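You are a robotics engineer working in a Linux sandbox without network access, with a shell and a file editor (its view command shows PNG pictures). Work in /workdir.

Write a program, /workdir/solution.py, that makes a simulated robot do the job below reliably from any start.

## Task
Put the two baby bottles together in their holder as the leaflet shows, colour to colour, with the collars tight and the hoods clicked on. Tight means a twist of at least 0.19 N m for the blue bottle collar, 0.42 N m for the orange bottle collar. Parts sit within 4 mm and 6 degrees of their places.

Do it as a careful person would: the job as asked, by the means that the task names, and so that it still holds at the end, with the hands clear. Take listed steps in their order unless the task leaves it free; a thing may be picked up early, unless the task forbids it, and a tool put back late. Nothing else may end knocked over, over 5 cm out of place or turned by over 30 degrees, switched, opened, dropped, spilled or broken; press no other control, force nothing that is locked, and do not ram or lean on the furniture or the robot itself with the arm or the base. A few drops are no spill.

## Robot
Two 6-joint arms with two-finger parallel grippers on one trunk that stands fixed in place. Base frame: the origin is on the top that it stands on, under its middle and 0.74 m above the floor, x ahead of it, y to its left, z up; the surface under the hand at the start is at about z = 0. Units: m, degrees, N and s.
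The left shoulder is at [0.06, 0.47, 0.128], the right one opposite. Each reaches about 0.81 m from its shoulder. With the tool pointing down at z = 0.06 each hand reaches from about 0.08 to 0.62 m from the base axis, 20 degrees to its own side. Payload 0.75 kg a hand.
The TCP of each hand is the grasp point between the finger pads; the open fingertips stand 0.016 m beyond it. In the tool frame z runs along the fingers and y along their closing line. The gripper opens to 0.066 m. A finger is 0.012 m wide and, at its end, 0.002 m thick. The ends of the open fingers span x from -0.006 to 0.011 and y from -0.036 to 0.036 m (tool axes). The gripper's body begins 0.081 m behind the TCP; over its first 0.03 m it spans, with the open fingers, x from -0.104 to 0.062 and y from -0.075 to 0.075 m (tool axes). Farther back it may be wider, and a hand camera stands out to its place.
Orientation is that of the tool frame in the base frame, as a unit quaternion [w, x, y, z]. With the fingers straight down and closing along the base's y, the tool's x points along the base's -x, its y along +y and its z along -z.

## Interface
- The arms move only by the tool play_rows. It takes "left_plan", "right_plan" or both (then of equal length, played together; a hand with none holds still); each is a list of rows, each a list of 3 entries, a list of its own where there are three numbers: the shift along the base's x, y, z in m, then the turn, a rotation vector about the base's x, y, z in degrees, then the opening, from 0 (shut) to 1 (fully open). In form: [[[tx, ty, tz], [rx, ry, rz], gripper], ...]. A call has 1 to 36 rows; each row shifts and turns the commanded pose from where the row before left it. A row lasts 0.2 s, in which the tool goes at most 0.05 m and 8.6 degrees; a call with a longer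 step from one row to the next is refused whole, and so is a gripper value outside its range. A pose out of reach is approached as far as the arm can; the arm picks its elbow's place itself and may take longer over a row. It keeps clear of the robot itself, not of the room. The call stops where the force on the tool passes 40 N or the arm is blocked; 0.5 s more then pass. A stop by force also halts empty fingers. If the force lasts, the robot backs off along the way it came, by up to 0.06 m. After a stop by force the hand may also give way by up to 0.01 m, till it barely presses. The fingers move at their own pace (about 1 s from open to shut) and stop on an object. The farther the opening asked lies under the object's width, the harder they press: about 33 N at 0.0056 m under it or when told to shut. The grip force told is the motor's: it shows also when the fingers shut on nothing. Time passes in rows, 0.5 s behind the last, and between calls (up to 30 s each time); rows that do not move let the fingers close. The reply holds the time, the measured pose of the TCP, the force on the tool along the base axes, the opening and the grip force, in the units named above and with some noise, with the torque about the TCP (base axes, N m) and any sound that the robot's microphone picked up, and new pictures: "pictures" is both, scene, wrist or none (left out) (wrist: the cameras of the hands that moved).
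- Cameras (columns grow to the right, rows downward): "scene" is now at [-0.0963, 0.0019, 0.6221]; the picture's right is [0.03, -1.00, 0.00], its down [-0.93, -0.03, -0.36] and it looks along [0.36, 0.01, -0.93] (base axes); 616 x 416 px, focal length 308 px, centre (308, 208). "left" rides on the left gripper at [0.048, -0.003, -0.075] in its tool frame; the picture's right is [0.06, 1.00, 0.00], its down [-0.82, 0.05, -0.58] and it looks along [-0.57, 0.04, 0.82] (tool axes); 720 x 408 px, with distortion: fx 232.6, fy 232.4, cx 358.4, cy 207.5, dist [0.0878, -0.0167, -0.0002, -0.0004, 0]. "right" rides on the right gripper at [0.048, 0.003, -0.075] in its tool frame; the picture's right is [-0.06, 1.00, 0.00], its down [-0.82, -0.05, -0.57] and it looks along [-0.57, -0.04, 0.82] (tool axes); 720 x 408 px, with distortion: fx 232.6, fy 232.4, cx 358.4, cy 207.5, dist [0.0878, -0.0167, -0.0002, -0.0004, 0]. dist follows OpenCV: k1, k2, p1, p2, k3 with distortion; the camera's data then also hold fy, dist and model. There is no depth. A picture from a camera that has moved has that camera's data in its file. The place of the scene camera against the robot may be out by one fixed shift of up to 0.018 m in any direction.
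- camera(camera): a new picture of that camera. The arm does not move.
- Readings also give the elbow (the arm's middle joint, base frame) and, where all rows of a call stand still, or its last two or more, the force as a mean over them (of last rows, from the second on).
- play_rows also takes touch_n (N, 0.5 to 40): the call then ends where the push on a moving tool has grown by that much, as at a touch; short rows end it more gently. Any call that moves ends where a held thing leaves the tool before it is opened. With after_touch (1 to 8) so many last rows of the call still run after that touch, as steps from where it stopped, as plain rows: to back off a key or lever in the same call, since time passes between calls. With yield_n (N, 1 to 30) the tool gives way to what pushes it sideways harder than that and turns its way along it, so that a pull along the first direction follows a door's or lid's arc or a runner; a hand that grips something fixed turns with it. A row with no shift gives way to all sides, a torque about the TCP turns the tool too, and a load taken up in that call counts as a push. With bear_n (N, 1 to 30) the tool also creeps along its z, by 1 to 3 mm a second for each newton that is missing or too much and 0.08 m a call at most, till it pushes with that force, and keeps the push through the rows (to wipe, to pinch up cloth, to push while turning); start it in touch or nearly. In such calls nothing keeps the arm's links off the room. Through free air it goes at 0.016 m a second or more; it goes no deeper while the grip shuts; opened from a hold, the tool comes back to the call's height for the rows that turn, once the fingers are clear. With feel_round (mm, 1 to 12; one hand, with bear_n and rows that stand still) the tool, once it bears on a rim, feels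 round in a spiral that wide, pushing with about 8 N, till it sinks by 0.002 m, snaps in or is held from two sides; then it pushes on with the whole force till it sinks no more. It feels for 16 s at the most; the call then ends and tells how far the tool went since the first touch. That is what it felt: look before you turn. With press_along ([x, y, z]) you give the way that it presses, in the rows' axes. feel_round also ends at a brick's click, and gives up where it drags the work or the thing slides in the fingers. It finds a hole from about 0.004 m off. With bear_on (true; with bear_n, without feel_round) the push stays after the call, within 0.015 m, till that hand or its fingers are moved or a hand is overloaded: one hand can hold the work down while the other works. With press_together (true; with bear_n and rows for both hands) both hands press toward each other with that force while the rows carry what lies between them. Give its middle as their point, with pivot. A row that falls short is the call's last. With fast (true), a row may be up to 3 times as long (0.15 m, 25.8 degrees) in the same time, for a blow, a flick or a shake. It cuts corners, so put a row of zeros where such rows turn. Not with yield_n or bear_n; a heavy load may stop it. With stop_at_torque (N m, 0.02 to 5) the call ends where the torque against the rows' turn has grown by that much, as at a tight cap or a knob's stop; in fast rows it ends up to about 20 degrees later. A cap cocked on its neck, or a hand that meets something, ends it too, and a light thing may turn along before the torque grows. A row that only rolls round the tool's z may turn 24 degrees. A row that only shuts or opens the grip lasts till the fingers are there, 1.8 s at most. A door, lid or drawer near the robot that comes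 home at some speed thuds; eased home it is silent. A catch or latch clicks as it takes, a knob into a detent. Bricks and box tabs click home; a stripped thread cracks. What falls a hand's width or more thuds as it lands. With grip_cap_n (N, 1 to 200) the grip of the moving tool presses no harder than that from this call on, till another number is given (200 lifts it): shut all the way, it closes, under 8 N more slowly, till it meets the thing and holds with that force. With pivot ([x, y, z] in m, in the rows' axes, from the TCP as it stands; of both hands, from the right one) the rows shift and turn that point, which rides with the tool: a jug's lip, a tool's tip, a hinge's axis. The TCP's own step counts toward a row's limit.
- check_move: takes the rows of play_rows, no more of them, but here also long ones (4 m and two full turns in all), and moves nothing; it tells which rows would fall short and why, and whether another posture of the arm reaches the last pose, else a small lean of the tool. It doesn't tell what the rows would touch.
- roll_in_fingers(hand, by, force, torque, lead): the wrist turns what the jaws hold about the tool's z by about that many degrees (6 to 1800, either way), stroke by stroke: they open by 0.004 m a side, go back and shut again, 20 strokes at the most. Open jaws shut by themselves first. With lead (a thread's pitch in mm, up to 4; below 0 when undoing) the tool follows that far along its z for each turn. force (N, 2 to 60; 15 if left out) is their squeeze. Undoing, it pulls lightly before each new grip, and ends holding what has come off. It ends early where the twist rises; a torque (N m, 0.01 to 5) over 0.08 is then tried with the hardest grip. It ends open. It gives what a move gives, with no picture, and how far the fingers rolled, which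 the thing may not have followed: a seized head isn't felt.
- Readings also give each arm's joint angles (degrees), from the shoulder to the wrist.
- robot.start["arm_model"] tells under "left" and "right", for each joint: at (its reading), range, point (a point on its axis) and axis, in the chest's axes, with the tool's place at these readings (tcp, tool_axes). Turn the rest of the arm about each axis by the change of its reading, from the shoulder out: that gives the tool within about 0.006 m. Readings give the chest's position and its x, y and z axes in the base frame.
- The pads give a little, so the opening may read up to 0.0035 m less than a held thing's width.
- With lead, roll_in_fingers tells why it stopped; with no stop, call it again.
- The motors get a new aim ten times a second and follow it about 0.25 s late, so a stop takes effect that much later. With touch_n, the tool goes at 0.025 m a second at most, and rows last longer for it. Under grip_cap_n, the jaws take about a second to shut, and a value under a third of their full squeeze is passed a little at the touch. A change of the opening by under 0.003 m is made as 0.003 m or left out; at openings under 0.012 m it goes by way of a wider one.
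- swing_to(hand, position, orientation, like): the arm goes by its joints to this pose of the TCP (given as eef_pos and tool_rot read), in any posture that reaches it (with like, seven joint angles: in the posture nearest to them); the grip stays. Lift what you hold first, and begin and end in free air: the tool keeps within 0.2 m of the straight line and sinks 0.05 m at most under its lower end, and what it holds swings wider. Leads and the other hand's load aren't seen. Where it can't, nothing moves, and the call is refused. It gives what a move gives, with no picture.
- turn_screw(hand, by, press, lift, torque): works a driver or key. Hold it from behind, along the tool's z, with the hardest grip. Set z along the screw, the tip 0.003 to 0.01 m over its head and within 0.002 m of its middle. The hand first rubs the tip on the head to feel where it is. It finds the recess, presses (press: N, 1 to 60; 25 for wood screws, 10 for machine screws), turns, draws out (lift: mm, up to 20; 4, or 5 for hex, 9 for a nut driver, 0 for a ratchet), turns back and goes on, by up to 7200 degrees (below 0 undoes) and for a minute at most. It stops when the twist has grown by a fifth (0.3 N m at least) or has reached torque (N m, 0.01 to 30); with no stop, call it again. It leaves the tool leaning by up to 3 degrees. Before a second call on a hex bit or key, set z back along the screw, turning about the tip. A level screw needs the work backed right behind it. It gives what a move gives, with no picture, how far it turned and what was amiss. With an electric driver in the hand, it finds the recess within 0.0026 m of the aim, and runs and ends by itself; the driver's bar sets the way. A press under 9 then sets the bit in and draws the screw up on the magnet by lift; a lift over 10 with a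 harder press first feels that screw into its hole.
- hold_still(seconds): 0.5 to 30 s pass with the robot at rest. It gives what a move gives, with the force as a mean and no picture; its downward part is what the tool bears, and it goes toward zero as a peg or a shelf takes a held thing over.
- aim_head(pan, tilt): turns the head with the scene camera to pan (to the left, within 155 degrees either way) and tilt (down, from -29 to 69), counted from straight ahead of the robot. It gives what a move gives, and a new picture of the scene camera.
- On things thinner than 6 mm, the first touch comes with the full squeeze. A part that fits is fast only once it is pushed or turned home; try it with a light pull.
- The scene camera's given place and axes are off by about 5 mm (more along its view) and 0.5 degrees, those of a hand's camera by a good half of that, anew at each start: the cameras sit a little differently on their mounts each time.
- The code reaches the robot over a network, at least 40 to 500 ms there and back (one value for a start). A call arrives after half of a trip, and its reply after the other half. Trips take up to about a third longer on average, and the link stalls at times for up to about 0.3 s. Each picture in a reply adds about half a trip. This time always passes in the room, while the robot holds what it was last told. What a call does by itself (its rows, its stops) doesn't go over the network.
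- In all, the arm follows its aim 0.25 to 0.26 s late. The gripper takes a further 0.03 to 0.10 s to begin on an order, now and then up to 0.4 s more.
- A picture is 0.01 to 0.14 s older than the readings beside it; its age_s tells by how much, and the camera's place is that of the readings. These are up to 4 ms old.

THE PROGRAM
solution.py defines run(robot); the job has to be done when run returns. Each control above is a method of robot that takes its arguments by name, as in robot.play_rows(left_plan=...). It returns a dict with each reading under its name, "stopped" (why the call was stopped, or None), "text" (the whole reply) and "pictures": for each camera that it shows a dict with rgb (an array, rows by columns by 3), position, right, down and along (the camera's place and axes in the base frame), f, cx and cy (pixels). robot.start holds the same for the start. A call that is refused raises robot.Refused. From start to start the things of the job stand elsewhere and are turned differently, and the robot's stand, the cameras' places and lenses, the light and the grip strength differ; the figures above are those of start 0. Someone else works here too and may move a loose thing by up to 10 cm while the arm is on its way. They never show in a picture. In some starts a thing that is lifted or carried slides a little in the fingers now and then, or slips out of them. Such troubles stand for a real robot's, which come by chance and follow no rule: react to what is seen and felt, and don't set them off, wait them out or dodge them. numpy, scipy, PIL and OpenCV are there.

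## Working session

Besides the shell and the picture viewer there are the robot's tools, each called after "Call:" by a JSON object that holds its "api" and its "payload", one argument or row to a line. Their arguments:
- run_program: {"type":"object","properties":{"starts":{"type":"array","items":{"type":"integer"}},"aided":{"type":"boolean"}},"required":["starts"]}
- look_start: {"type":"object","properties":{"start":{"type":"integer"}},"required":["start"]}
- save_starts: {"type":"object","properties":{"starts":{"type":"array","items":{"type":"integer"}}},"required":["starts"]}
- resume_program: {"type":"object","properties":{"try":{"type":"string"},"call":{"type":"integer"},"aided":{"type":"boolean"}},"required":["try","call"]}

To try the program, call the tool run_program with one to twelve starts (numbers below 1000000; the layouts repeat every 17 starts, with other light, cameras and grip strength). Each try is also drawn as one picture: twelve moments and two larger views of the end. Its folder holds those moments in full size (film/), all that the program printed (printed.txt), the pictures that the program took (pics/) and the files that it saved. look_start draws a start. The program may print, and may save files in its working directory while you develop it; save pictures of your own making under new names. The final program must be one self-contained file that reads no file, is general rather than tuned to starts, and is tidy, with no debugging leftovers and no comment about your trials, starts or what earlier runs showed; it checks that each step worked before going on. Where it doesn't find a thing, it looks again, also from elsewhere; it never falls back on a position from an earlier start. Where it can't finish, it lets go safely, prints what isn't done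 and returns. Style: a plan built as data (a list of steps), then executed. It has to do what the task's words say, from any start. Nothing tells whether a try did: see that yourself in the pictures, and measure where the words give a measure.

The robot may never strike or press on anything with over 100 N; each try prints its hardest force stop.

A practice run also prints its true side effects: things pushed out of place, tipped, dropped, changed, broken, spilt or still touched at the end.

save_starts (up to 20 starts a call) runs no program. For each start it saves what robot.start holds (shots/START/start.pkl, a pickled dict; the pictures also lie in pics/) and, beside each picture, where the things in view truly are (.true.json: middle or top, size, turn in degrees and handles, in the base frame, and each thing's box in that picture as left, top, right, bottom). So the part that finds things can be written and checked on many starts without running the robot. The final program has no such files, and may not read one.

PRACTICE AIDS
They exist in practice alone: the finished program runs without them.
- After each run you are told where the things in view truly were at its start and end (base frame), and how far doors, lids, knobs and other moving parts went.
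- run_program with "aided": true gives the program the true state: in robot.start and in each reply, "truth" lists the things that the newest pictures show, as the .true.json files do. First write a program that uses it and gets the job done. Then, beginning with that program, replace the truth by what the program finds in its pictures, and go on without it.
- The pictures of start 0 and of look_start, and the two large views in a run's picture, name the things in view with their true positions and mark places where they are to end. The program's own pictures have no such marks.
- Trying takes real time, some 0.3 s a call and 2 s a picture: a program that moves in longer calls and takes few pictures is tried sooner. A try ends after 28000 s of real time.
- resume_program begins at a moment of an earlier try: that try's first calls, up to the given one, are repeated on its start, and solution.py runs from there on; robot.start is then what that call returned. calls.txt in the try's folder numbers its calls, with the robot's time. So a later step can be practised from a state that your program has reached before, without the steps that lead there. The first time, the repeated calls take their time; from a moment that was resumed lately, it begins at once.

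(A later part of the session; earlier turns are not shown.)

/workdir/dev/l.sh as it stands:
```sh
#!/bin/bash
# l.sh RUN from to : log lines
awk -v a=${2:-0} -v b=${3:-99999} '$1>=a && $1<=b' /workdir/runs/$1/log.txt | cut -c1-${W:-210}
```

```bash
cd /workdir; export OMP_NUM_THREADS=1 OPENBLAS_NUM_THREADS=1; W=170 dev/l.sh 023_start3 86 175 | grep -v -e settle -e ' go '; dev/l.sh 023_start2 149 152
```

```text
90 look right n=4 hring 0.98 [0.6, -0.5, 0.7] t0.6/0 yaw0.0 
93 look right n=6 hring 0.98 [0.4, -0.3, -0.1] t0.4/1 yaw-0.5; obott 0.91 [0.3, -0.8, -0.6] t0.3/0 
97 lower 10.67 left 9.891 off [-0.079, 0.462]
98 lower 4.333 left 4.623 off [0.0, 0.7]
99 lower -2 left -0.02514 off [-0.1, 1.2]
102 look right n=7 hring 0.99 [0.6, -0.1, -0.6] t0.3/0 yaw-0.4; obott 1.00 [0.5, -0.6, -0.7] t0.2/0 
103 confirm handle ring [0.7, -0.1, -0.3] 0.4723
103 STEP fit blue teat pics 29 t 99.5 cpu 11.65
105 look scene n=10  
105 offer blue teat 0.001698 left pitch 0 spot None
108 look left n=3 bteat 1.00 [1.6, 1.2, -0.5] t0.0/0 
111 look left n=1 bteat 1.00 [1.5, 1.1, -0.5] t0.0/0 
114 closed blue teat 0.0252
118 look left n=7 bteat 0.86 [0.8, 1.2, 0.3] t0.3/1; hring 0.99 [0.7, 0.9, -0.3] t0.1/0 yaw-0.3 
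120 look left n=7 bteat 0.87 [1.5, 0.9, 0.2] t0.0/1; hring 0.99 [0.7, 1.0, -0.3] t0.1/0 yaw-0.3 
125 lower -2 left 0.009687 off [0.331, 0.06]
128 look left n=8 bteat 0.99 [0.9, 0.2, -0.4] t0.1/0; hring 1.00 [0.7, 1.0, -0.2] t0.1/0 yaw-0.3; bbott 1.00 [1.0, 0.4, -0.3] t0.2/0 
129 confirm blue teat [-0.419, -0.685, -0.123] 0.2302
129 STEP fit orange teat pics 35 t 248.2 cpu 13.85
132 look scene n=10  
132 offer orange teat 0.381 left pitch 20 spot None
135 look left n=4 oteat 0.99 [1.3, 1.1, -0.5] t0.0/0 
138 look left n=3 oteat 1.00 [1.4, 1.1, -0.5] t0.0/0; ocoll 0.79 [1.5, 0.2, -0.6] t0.0/0 
141 closed orange teat 0.0252
145 look left n=5 oteat 0.88 [0.5, 1.0, -0.0] t0.2/0; hring 0.99 [0.5, 1.2, -0.3] t0.1/0 yaw-0.4 
147 look left n=5 oteat 0.90 [1.2, 1.3, 0.3] t0.1/0; hring 0.98 [0.5, 1.2, -0.4] t0.1/0 yaw-0.4; obott 0.96 [0.4, 0.7, -0.5] t0.2/0; bcoll 0.68 
149 lower -2 left -0.2875 off [-0.0, -1.0]
152 look left n=5 oteat 0.91 [0.7, 0.8, 0.2] t0.1/0; hring 1.00 [0.6, 1.0, -0.3] t0.1/0 yaw-0.3; obott 0.94 [0.4, 1.5, -0.4] t0.2/0 
153 confirm orange teat [-0.59, 0.002, 0.652] 0.2858
153 STEP fit blue collar pics 41 t 298.3 cpu 16.33
156 look scene n=10 oteat 0.67 
156 offer blue collar 0.5749 right pitch 10 spot None
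157 offer blue collar 0.7003 right pitch 10 spot None
160 look right n=1 bcoll 0.82 [0.5, -0.4, -0.5] t0.0/0 
163 look right n=1 bcoll 0.99 [0.5, -0.4, -0.5] t0.0/0 
165 closed blue collar 0.0489
170 look right n=7 bcoll 0.85 [1.4, 0.4, 0.6] t0.3/1; bteat 0.97 [0.9, 0.0, -0.1] t0.4/0; oteat 0.98 [0.4, 0.5, -0.3] t0.2/0 
173 look right n=8 bcoll 0.90 [1.4, -0.1, -0.1] t0.8/1; bteat 0.61 [0.7, 0.1, -0.2] t0.3/0; oteat 0.98 [0.3, 0.5, -0.3] t0.2/0; hring 1.00 [0.4, 0.7, -0.4] t0.1/0 yaw-0.2
174 look right n=8 bcoll 0.88 [1.4, -0.0, 0.9] t0.8/1; bteat 0.53 [0.7, -0.0, -0.3] t0.3/0; oteat 0.93 [0.3, 0.4, -0.3] t0.1/0; hring 1.00 [0.4, 0.5, -0.4] t0.1/0 yaw-0.1
175 look right n=8 bcoll 0.87 [1.4, -0.0, 0.9] t0.9/1; bteat 0.61 [0.8, 0.0, -0.4] t0.4/0; oteat 0.95 [0.3, 0.3, -0.3] t0.1/0; hring 1.00 [0.4, 0.5, -0.4] t0.1/0 yaw-0.1;
175 PRINT fit blue collar: the blue bottle is not where it was
150 look right n=8 oteat 0.90 [0.2, 0.0, -0.2] t0.6/1; hring 1.00 [0.1, 0.3, -0.3] t0.4/0 yaw0.2; bteat 1.00 [0.4, 0.1, -0.2] t0.2/0; obott 0.00 
151 look right n=8 oteat 0.90 [0.2, 0.0, -0.3] t0.6/1; hring 1.00 [0.1, 0.4, -0.3] t0.4/0 yaw0.2; bteat 1.00 [0.4, 0.1, -0.2] t0.2/0; obott 0.00 
152 look right n=8 oteat 0.91 [0.2, 0.0, -0.3] t0.7/1; hring 1.00 [0.0, 0.4, -0.6] t0.6/0 yaw0.2; bteat 1.00 [0.4, -0.0, -0.2] t0.2/0; obott 0.00 
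152 PRINT fit orange teat: the orange bottle is not where it was
```

```bash
cd /workdir && wc -l src/* && ls
```

```text
   83 src/a_geometry.py
   95 src/b_shapes.py
   60 src/c_belief.py
  263 src/d_vision.py
  262 src/e_arm.py
  212 src/f_room.py
  533 src/g_job.py
   40 src/h_plan.py
 1548 total
dev
pics
runs
shots
solution.py
src
start0
tmp
```

```bash
cd /workdir && cat src/a_geometry.py src/b_shapes.py src/c_belief.py
```

```text
"""Puts two baby bottles together in their holder.

The outlines of known shapes are fitted to the pictures. One Kalman filter holds
the poses of all things together with the errors of the joints and the camera
mounts, so every picture also calibrates the arm that took it. PLAN, at the end,
lists the steps. Units: metres, radians and newtons; shapes are given in mm.
"""
import itertools
from collections import Counter
from contextlib import suppress
from dataclasses import dataclass
from functools import cached_property

import cv2
import numpy as np
from scipy.linalg import block_diag
from scipy.spatial import cKDTree
from scipy.spatial.transform import Rotation

MM = 0.001
DEG = np.pi / 180
X, Y, Z = np.eye(3)
inv, norm = np.linalg.inv, np.linalg.norm


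class Trouble(Exception):
    """A step did not work out."""


# ---------------------------------------------------------------- geometry

def turn(vector):
    return cv2.Rodrigues(np.asarray(vector, float))[0]


def turn_vector(rotation):
    return Rotation.from_matrix(rotation).as_rotvec()


def frame(position=(0, 0, 0), rotation=np.eye(3)):
    pose = np.eye(4)
    pose[:3, :3], pose[:3, 3] = rotation, position
    return pose


def apply(pose, points):
    return np.asarray(points) @ pose[:3, :3].T + pose[:3, 3]


def shifted(pose, shift):
    return frame(shift) @ pose


def pivoted(point, vector):
    """A turn about an axis through a point."""
    return frame(point, turn(vector)) @ frame(-np.asarray(point))


def unit(vectors):
    return vectors / (norm(vectors, axis=-1, keepdims=True) + 1e-20)


def heading(vector):
    return np.arctan2(vector[1], vector[0])


def wrap(angle, period=2 * np.pi):
    return (angle + period / 2) % period - period / 2


def tilt(pose):
    return np.arccos(np.clip(pose[2, 2], -1, 1))


def ramp(value, zero, one):
    return np.clip((value - zero) / (one - zero), 0, 1)


def spread(x, y, z, about_x, about_y, about_z):
    """Standard deviations of a pose, from mm and degrees."""
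    return np.array([x * MM, y * MM, z * MM, about_x * DEG, about_y * DEG, about_z * DEG])


# ---------------------------------------------------------------- shapes

NOTHING, SHADE, PLAIN, CLEAR, DARK, WHITE, GREEN, TEAL, BLUE, ORANGE, AMBER = range(11)


def turned(profile, paint, x=0, sides=40):
    """Rings of a solid of revolution; the (r, z) profile runs anticlockwise."""
    r, z = np.array(profile, float).T[:, :, None]
    angle = np.arange(sides) * 2 * np.pi / sides
    rings = np.stack([x + r * np.cos(angle), r * np.sin(angle), z + 0 * angle], -1)
    return rings, paint


def bar(sections, paint):
    """Rings of a solid through four-cornered sections, closed at both ends."""
    sections = np.array(sections, float)
    first, last = [np.tile(end.mean(0), (1, 4, 1)) for end in sections[[0, -1]]]
    return np.concatenate([first, sections, last]), paint


def strap(sections, half_width, paint, way=1):
    """A bar of even width in y; each section is (outer x, outer z, inner x, inner z)."""
    w = half_width
    corners = [[(a, -w, b), (c, -w, d), (c, w, d), (a, w, b)] for a, b, c, d in sections]
    return bar(np.array(corners) * (way, way, 1), paint)


class Shape:
    """Closed, painted surfaces of four-sided faces."""

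    def __init__(self, *solids):
        self.solids = solids
        points, faces, across, paints = [], [], [], []
        for rings, paint in solids:
            at = sum(map(len, points)) + np.arange(rings[..., 0].size).reshape(rings.shape[:2])
            beside, above = np.roll(at, -1, 1), np.roll(at, -1, 0)
            points.append(rings.reshape(-1, 3) * MM)
            faces.append(np.stack([at, beside, np.roll(above, -1, 1), above], -1).reshape(-1, 4))
            across.append(np.stack([np.roll(at, 1, 0), beside, above, np.roll(at, 1, 1)], -1).reshape(-1, 4))
            paints.append(np.broadcast_to(paint, at.T.shape).T.ravel())
        self.points, self.faces, self.across, self.paints = map(np.concatenate, (points, faces, across, paints))
        corners = self.points[self.faces]
        self.normals = unit(np.cross(corners[:, 2] - corners[:, 0], corners[:, 3] - corners[:, 1]))
        self.colour = self.paints.max()
        self.coloured = self.points[np.unique(self.faces[self.paints == self.colour])]
        self.middle = (self.points.min(0) + self.points.max(0)) / 2
        self.radius = norm(self.points - self.middle, axis=1).max()

    @cached_property
    def cloud(self):
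        """Points all over the surface."""
        cloud = []
        for a, b, c, d in self.points[self.faces]:
            across, along = [int(norm(side) / (8 * MM)) + 2 for side in (b - a, d - a)]
            cloud.append(np.linspace(np.linspace(a, b, across), np.linspace(d, c, across), along).reshape(-1, 3))
        cloud = np.concatenate(cloud)
        return cloud[np.unique(np.round(cloud / (4 * MM)), axis=0, return_index=True)[1]]

    def squashed(self, share):
        return Shape(*[(rings * (1, share, 1), paint) for rings, paint in self.solids])


def bottle_shape(colour):
    profile = [(0, 0), (26.9, 0), (26.9, 69.9), (26.9, 86.3), (26.9, 91), (19, 99), (19, 115), (0, 115)]
    return Shape(turned(profile, [PLAIN, CLEAR, colour] + [PLAIN] * 5))


def collar_shape(colour):
    profile = [(20, 0), (25.1, 0), (25.1, 10.8), (21.1, 10.8), (21.1, 16.9), (15.4, 16.9), (15.4, 13.5), (20, 13.5)]
    return Shape(turned(profile, [colour] * 5 + [SHADE] * 3))


def hood_shape(colour):
    return Shape(turned([(0, 0), (24.7, 0), (24.7, 25.2), (20.5, 36), (18.4, 42), (15, 44), (0, 44)], colour))


def finger_shape(side):
    sections = [(26, -33, 5, 36, -80), (22, -23, 5, 28, -50), (16.7, -15, 3.5, 16.4, -25), (8.4, -1.5, 0.05, 1.9, 16)]
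    corners = [[(x, side * y, z) for x, y in ((near, gap), (near, gap + thick), (far, gap + thick), (far, gap))][::side]
               for near, far, gap, thick, z in sections]
    return Shape(bar(corners, [PLAIN] * 3 + [DARK, DARK, PLAIN]))


HANDLE = [(24, 5.8, 24, 0), (45.9, 5.8, 43.2, 0), (57, -6.7, 50.2, -8.2), (56.5, -35.4, 50.3, -34.4),
          (51.4, -44.1, 45.2, -42.1)]
RING_SHAPE = Shape(turned([(20.4, 0), (25.9, 0), (25.9, 5.8), (20.4, 5.8)], ORANGE),
                   *[strap(HANDLE, 8.7, ORANGE, way) for way in (1, -1)])
TEAT_SHAPE = Shape(turned([(0, 0), (13.6, 0), (13.6, 5.1), (19, 5.1), (19, 6.7), (15, 6.7), (15.7, 12), (13, 23),
                           (7.5, 27.8), (5, 30), (5.8, 37.4), (4, 41.1), (0, 41.1)], AMBER))
HOLDER_SHAPE = Shape(strap([(-114.6, 5, -114.6, 0), (114.6, 5, 114.6, 0)], 42.1, [[PLAIN]] * 3 + [[WHITE]]),
                     *[turned([(28.5, 5), (31.7, 5), (31.7, 28.6), (28.5, 28.6)], GREEN, x) for x in (-60, 60)])
MUG_SHAPE = Shape(turned([(0, 0), (40, 0), (40, 96), (0, 96)], [TEAL, TEAL, PLAIN, PLAIN]))
LEAFLET_SHAPE = Shape(strap([(0, 2, 2, 0), (191, 265, 193, 263)], 210, WHITE))


# ---------------------------------------------------------------- estimated poses

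class Belief:
    """Mean and covariance of everything that is estimated."""

    def __init__(self):
        self.mean, self.cov = np.zeros(0), np.zeros((0, 0))

    def add(self, sigma):
        self.mean = np.r_[self.mean, np.zeros(len(sigma))]
        self.cov = block_diag(self.cov, np.diag(np.square(sigma)))
        return slice(len(self.mean) - len(sigma), len(self.mean))

    def fade(self, at, keep, sigma):
        """Keeps that share of an estimate and adds independent uncertainty."""
        keep = np.broadcast_to(keep, len(sigma))
        self.mean[at] *= keep
        self.cov[at] *= keep[:, None]
        self.cov[:, at] *= keep
        self.cov[at, at] += np.diag(np.square(sigma))


class Body:
    """A rigid thing with an uncertain pose on its parent; no parent means the table."""

    def __init__(self, belief, name, shape=None):
        self.belief, self.name, self.shape = belief, name, shape
        self.at = belief.add(np.zeros(6))
        self.parent, self.base = None, frame()
        self.known = False

    def attach(self, parent, local, sigma):
        self.parent, self.base, self.known = parent, local, True
        self.belief.fade(self.at, 0, sigma)

    def loosen(self, sigma):
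        """Allows that the body has moved by about that much, unless it is very uncertain already."""
        self.belief.fade(self.at, 1, sigma * (np.diag(self.belief.cov)[self.at] < spread(12, 12, 12, 8, 8, 8) ** 2))

    def local(self):
        error = self.belief.mean[self.at]
        return frame(self.base[:3, 3] + error[:3], turn(error[3:]) @ self.base[:3, :3])

    def pose(self):
        return self.parent.pose() @ self.local() if self.parent else self.local()

    def place(self):
        return self.pose()[:3, 3]

    def twists(self):
        """How the body moves (velocity at the origin, spin) with each estimated number."""
        if self.parent:
            outer, twists = self.parent.pose(), self.parent.twists()
        else:
            outer, twists = frame(), np.zeros((6, len(self.belief.mean)))
        axes, origin = outer[:3, :3], apply(outer, self.local()[:3, 3])
        twists[:, self.at] = np.block([[axes, np.cross(origin, axes.T).T], [np.zeros((3, 3)), axes]])
        return twists
```

```bash
cd /workdir && cat src/d_vision.py
```

```text
# ---------------------------------------------------------------- vision

def sample(image, pixels):
    pixels = pixels.astype(np.float32)
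    return cv2.remap(image, pixels[..., 0], pixels[..., 1], cv2.INTER_LINEAR)


class Picture:
    """A white-balanced picture with its lens, and how much each pixel is like each paint."""

    def __init__(self, data, camera, blinds):
        self.camera, self.blinds = camera, blinds
        self.focal = np.array([data['f'], data.get('fy', data['f'])])
        self.centre = np.array([data['cx'], data['cy']]) - 0.5
        self.distortion = np.array(data.get('dist', np.zeros(5)), float)
        rgb = np.asarray(data['rgb'], np.float32)
        self.size = np.array(rgb.shape[1::-1])
        some = rgb[::4, ::4].reshape(-1, 3)
        grey = some[(some.mean(1) > 70) & (np.ptp(some, axis=1) < 0.25 * some.max(1))]
        grey = grey if len(grey) else np.full((1, 3), 128, np.float32)
        rgb = rgb / np.median(grey / grey.mean(1, keepdims=True), 0)
        self.channels = cv2.cvtColor(rgb, cv2.COLOR_RGB2YCrCb) * np.float32([1, 2, 2])
        hue, sat, value = cv2.split(cv2.cvtColor(cv2.GaussianBlur(rgb, (0, 0), 0.7), cv2.COLOR_RGB2HSV))
        table = float(np.percentile(grey.mean(1), 35))
        tinted = ramp(sat * value, 6, 14)
        warm = ramp(abs(hue - 32), 27, 20) * tinted
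        yellow, pale = ramp(hue - 28 * sat, 17, 22), 0.35 * ramp(sat, 0.12, 0.26)
        self.like = {
            DARK: ramp(value, 0.8 * table, 0.65 * table),
            WHITE: ramp(value, 1.12 * table, 1.3 * table) * ramp(sat, 0.25, 0.17),
            GREEN: ramp(abs(hue - 122), 45, 30) * ramp(sat, 0.08, 0.18) * tinted,
            TEAL: ramp(abs(hue - 178), 22, 14) * ramp(sat, 0.3, 0.5) * tinted,
            BLUE: ramp(abs(hue - 216), 26, 18) * np.maximum(ramp(sat, 0.17, 0.36), pale) * tinted,
            ORANGE: warm * np.maximum((1 - yellow) * ramp(sat, 0.3, 0.55), pale),
            AMBER: warm * yellow * ramp(sat, 0.17, 0.32),
        }

    def project(self, points):
        flat = points[..., :2] / np.maximum(points[..., 2:], 1e-4)
        r2 = np.minimum((flat ** 2).sum(-1, keepdims=True), 4.5)
        k1, k2, p1, p2 = self.distortion[:4]
        bent = flat * (1 + k1 * r2 + k2 * r2 ** 2 + 2 * flat @ [[p2], [p1]]) + r2 * [p2, p1]
        return bent * self.focal + self.centre

    def rays(self, pixels):
        flat = ((np.asarray(pixels, float) - self.centre) / self.focal).reshape(-1, 1, 2)
        flat = cv2.undistortPoints(flat, np.eye(3), self.distortion).reshape(-1, 2)
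        return unit(np.c_[flat, np.ones(len(flat))])

    def contains(self, pixels, margin=0):
        return ((pixels >= margin) & (pixels <= self.size - 1 - margin)).all(-1)

    def patches(self, colour):
        """Some pixels of each patch of that colour."""
        count, labels, stats, _ = cv2.connectedComponentsWithStats((self.like[colour] > 0.5).astype(np.uint8))
        return [np.argwhere(labels == i)[::stats[i, 4] // 100 + 1, ::-1] for i in range(1, count) if stats[i, 4] >= 25]

    def find_edges(self, pixels, normals, paints, reach):
        """How far out along each normal the paint ends; nan where no edge shows."""
        steps = np.arange(-reach - 3, reach + 3.1, 0.5)
        lines = pixels[:, None] + normals[:, None] * steps[:, None]
        values = sample(self.channels, lines)
        at, rows = np.arange(6, len(steps) - 6), np.arange(len(pixels))
        contrast = unit(values[:, at - 5] - values[:, at + 5])
        contrast[np.isin(paints, (WHITE, CLEAR))], contrast[paints == DARK] = X, -X
        strength = ((values[:, at - 2] - values[:, at + 2]) * contrast).sum(2)
        for paint in set(paints) & set(self.like):
            like = sample(self.like[paint], lines[paints == paint])
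            beyond = like[:, at + 6] if paint > WHITE else 0
            strength[paints == paint] *= ramp(np.maximum(like[:, at - 3], like[:, at - 5]) - beyond, 0.1, 0.5)
        best = (strength * np.exp(-0.5 * (steps[at] / reach) ** 2)).argmax(1)
        across = values[rows[:, None], at[best, None] + np.arange(-4, 5)]
        fall = np.maximum(-np.diff((across * contrast[rows, best, None]).sum(2)), 0) ** 2
        offset = steps[at[best]] + fall @ np.arange(-1.75, 2, 0.5) / (fall.sum(1) + 1e-6)
        return np.where((strength[rows, best] > 9) & (best > 0) & (best < len(at) - 1), offset, np.nan)


class Sight:
    """A body as a camera would see it at the present estimate."""

    def __init__(self, body, to_camera):
        self.shape = shape = body.shape
        self.pose = to_camera @ body.pose()
        self.middle = apply(self.pose, shape.middle)
        corners, normals = apply(self.pose, shape.points)[shape.faces], shape.normals @ self.pose[:3, :3].T
        levels = (normals * corners[:, 0]).sum(1)
        self.front = levels < -1e-9
        self.facing = -levels / norm(corners.mean(1), axis=1)
        corners, self.normals, self.levels = corners[self.front], normals[self.front], levels[self.front]
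        self.walls = np.cross(np.roll(corners, -1, 1), corners).transpose(1, 2, 0).astype(np.float32)

    def cast(self, rays):
        """Distance and paint of the first face that each ray meets."""
        depth, paint = np.full(len(rays), np.inf), np.full(len(rays), NOTHING)
        near = np.flatnonzero(norm(np.cross(rays, self.middle), axis=1) < self.shape.radius)
        ray, face = np.nonzero((rays[near].astype(np.float32) @ self.walls >= 0).all(0))
        distance = self.levels[face] / np.minimum((rays[near[ray]] * self.normals[face]).sum(1), -1e-12)
        order = np.argsort(-distance)
        depth[near[ray[order]]] = distance[order]
        paint[near[ray[order]]] = self.shape.paints[self.front][face[order]]
        return depth, paint


class View:
    """What a picture should show, and its comparison with what it does show."""

    def __init__(self, picture, bodies):
        self.picture = picture
        self.to_camera = inv(picture.camera.pose())
        self.sights = {body: Sight(body, self.to_camera) for body in bodies}

    def cast_others(self, body, rays):
        depth, paint = np.full(len(rays), np.inf), np.full(len(rays), NOTHING)
        for other, sight in self.sights.items():
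            if other is not body:
                distance, met = sight.cast(rays)
                depth, paint = np.minimum(depth, distance), np.where(distance < depth, met, paint)
        centres, radii = apply(self.to_camera, self.picture.blinds[:, :3]), self.picture.blinds[:, 3]
        along = rays @ centres.T
        met = (along > 0) & ((centres ** 2).sum(1) - along ** 2 < radii ** 2)
        distance = np.where(met, along, np.inf).min(1, initial=np.inf)
        return np.minimum(depth, distance), np.where(distance < depth, PLAIN, paint)

    def match(self, body, doubt):
        """Slides the body's coloured patch over the picture, within a covariance in pixels.

        Gives the best overlap, its shift, the patch's middle on the body and the share
        of the patch that is in view, or None where that is too little.
        """
        picture, colour, sight = self.picture, body.shape.colour, Sight(body, self.to_camera)
        points = apply(sight.pose, body.shape.coloured)
        pixels = picture.project(points[unit(points)[:, 2] > 0.4])
        if not picture.contains(pixels).any():
            return None
        low, high = np.maximum(pixels.min(0), 0), np.minimum(pixels.max(0), picture.size)
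        step = max(1.0, np.sqrt(np.prod(high - low)) / 60)

        def grid(border):
            counts = np.ceil((high - low) / step).astype(int)
            return low + step * np.stack(np.meshgrid(*[np.arange(-border, n + border + 1) for n in counts]), -1)

        window = grid(5)
        rays = picture.rays(window)
        (depth, paint), (other_depth, other_paint) = sight.cast(rays), self.cast_others(body, rays)
        inside = picture.contains(window).ravel()
        own = (paint == colour) & (depth < other_depth) & inside
        around = ~np.isin(paint, (colour, SHADE)) & (other_paint != colour) & inside
        seen = own.sum() / max((paint == colour).sum(), 1) * picture.contains(pixels).sum() / len(points)
        if own.sum() * step ** 2 < 20 or seen < 0.1:
            return None
        border = int(min(3.5 * np.sqrt(np.diag(doubt).max()), 70) / step) + 1
        like = sample(picture.like[colour], grid(5 + border))
        hit, stray = [cv2.matchTemplate(like, mask.reshape(window.shape[:2]).astype(np.float32), cv2.TM_CCORR)
                      for mask in (own, around)]
        overlap = (hit / (own.sum() + stray)).ravel()
        shifts = step * np.stack(np.meshgrid(*[np.arange(-border, border + 1)] * 2), -1).reshape(-1, 2)
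        best = np.argmax(overlap - 0.01 * (shifts @ inv(doubt) * shifts).sum(1))
        return overlap[best], shifts[best], apply(inv(sight.pose), (rays[own] * depth[own, None]).mean(0)), seen

    def outline(self, body):
        """Points on the body where a paint should visibly end, their outward normals and paints."""
        picture, sight, shape = self.picture, self.sights[body], body.shape
        paints, beyond = shape.paints[:, None], shape.paints[shape.across]
        ends = ~sight.front[shape.across] | (beyond < paints) & (beyond > SHADE) & (paints > WHITE)
        ends &= (beyond != CLEAR) | (paints == CLEAR) | (sight.facing[:, None] > 0.4)
        face, side = np.nonzero(ends & sight.front[:, None] & (paints > PLAIN))
        first, second = shape.faces[face, side], shape.faces[face, (side + 1) % 4]
        start, end = shape.points[first], shape.points[second]
        span = norm(unit(apply(sight.pose, end)) - unit(apply(sight.pose, start)), axis=1) * picture.focal[0]
        marks = np.arange(1, span.sum(), 2.5)
        edge = np.searchsorted(np.cumsum(span), marks)
        share = (1 - (np.cumsum(span)[edge] - marks) / span[edge])[:, None]
        points, paints = start[edge] + share * (end - start)[edge], shape.paints[face[edge]]
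        seen = apply(sight.pose, points)
        pixels = picture.project(seen)
        along = unit(picture.project(apply(sight.pose, points + 0.01 * (end - start)[edge])) - pixels)
        normals = along[:, ::-1] * [-1, 1]
        keep = np.flatnonzero(picture.contains(pixels, 6) & (unit(seen)[:, 2] > 0.5))
        for offset in (0.4, 3, -1):
            if len(keep):
                rays = picture.rays(pixels[keep] + offset * normals[keep])
                (depth, paint), (other_depth, other_paint) = sight.cast(rays), self.cast_others(body, rays)
                same = np.where(depth < other_depth, paint, other_paint) == paints[keep]
                if offset > 0:
                    slack = np.where(paint == PLAIN, 12 * MM, 4 * MM)
                    keep = keep[~same & (np.minimum(depth + slack, other_depth + MM) > norm(seen[keep], axis=1))]
                else:
                    keep = keep[same & (depth < other_depth)]
        self.last = first[edge[keep]], second[edge[keep]], share[keep]  # DEV
        return points[keep], normals[keep], paints[keep]


def pixel_rates(picture, body, points):
    """Where points on a body show, and how their pixels move with a twist of the body."""
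    camera, places = picture.camera.pose(), apply(body.pose(), points)
    seen = apply(inv(camera), places)
    pixels = picture.project(seen)
    rates = np.stack([picture.project(seen + 1e-6 * axis) - pixels for axis in camera[:3, :3]], -1) / 1e-6
    return pixels, np.concatenate([rates, np.cross(places[..., None, :], rates)], -1)


def fit_patches(belief, picture, bodies):
    """Rough fit by coloured patches; moves the mean only. Gives each visible body's overlap and share in view."""
    cov, overlaps, seen, view = belief.cov, {}, {}, View(picture, bodies)
    coloured = [body for body in bodies if body.shape.colour > WHITE]
    for body in sorted(coloured, key=lambda b: norm(view.sights[b].middle) / b.shape.radius):
        twists = body.twists() - picture.camera.twists()
        rates = pixel_rates(picture, body, body.shape.coloured.mean(0))[1] @ twists
        match = view.match(body, rates @ cov @ rates.T + 4 * np.eye(2))
        if match:
            overlaps[body], shift, middle, seen[body] = match
            if overlaps[body] > 0.4:
                rates = pixel_rates(picture, body, middle)[1] @ twists
                gain = cov @ rates.T @ inv(rates @ cov @ rates.T + (1.5 + 0.1 * norm(shift)) ** 2 * np.eye(2))
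                belief.mean = belief.mean + gain @ shift
                cov, view = cov - gain @ rates @ cov, View(picture, bodies)
    return overlaps, seen


def edge_terms(picture, body, outline, reach):
    """Normal equations for a twist of the body from its edges, and the share of them that fit."""
    points, normals, paints = outline
    pixels, rates = pixel_rates(picture, body, points)
    offsets = picture.find_edges(pixels, normals, paints, reach)
    found, offsets = np.isfinite(offsets), np.nan_to_num(offsets)
    distance = norm(apply(body.pose(), points) - picture.camera.place(), axis=1)
    sigma = np.hypot(0.45, 0.15 * MM * picture.focal[0] / distance)
    weights = found / (1 + (offsets / (sigma * reach / 2)) ** 2) ** 2 / sigma ** 2
    weights *= np.where(paints == CLEAR, 0.3, 1) * min(0.5, 25 / len(points))
    rows = np.c_[np.einsum('ni,nij->nj', normals, rates), offsets, sigma]
    sums = rows.T @ (rows * weights[:, None])
    sums -= np.outer(sums[7], sums[7]) / (sums[7, 7] + 2)  # all edges may lie a little in or out
    return sums[:6, :6], sums[:6, 6], (found & (abs(offsets) < 2.5 * sigma))[paints > CLEAR].mean()


def observe(belief, picture, bodies, also=()):
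    """Updates the belief by a picture. Gives, for each body in view, how well it fits (0 to 1)."""
    prior = belief.mean.copy()
    overlaps, seen = fit_patches(belief, picture, bodies)
    fits = dict.fromkeys(overlaps, 0.0)
    used = [body for body in overlaps if overlaps[body] > 0.1] + list(also)
    for reaches in [(24, 16, 10)] * bool(also) + [(7, 5), (4, 3), (3, 2, 2)]:
        view = View(picture, bodies)
        outlines = {body: view.outline(body) for body in used}
        for body in used:
            if (outlines[body][2] > CLEAR).sum() < 8:
                del outlines[body]
                fits.pop(body, None)
        for reach in reaches:
            information, pull = np.zeros_like(belief.cov), np.zeros_like(prior)
            for body, outline in outlines.items():
                matrix, vector, fits[body] = edge_terms(picture, body, outline, reach)
                if reach > 2 or fits[body] > 0.35:
                    twists = body.twists() - picture.camera.twists()
                    information += twists.T @ matrix @ twists
                    pull += twists.T @ vector
            cov = np.linalg.solve(np.eye(len(prior)) + belief.cov @ information, belief.cov)
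            belief.mean = prior + cov @ (pull + information @ (belief.mean - prior))
    belief.cov = (cov + cov.T) / 2
    picture.overlaps = overlaps  # DEV
    return {body: fit for body, fit in fits.items() if fit > 0.6 or seen.get(body, 1) > 0.5}
```

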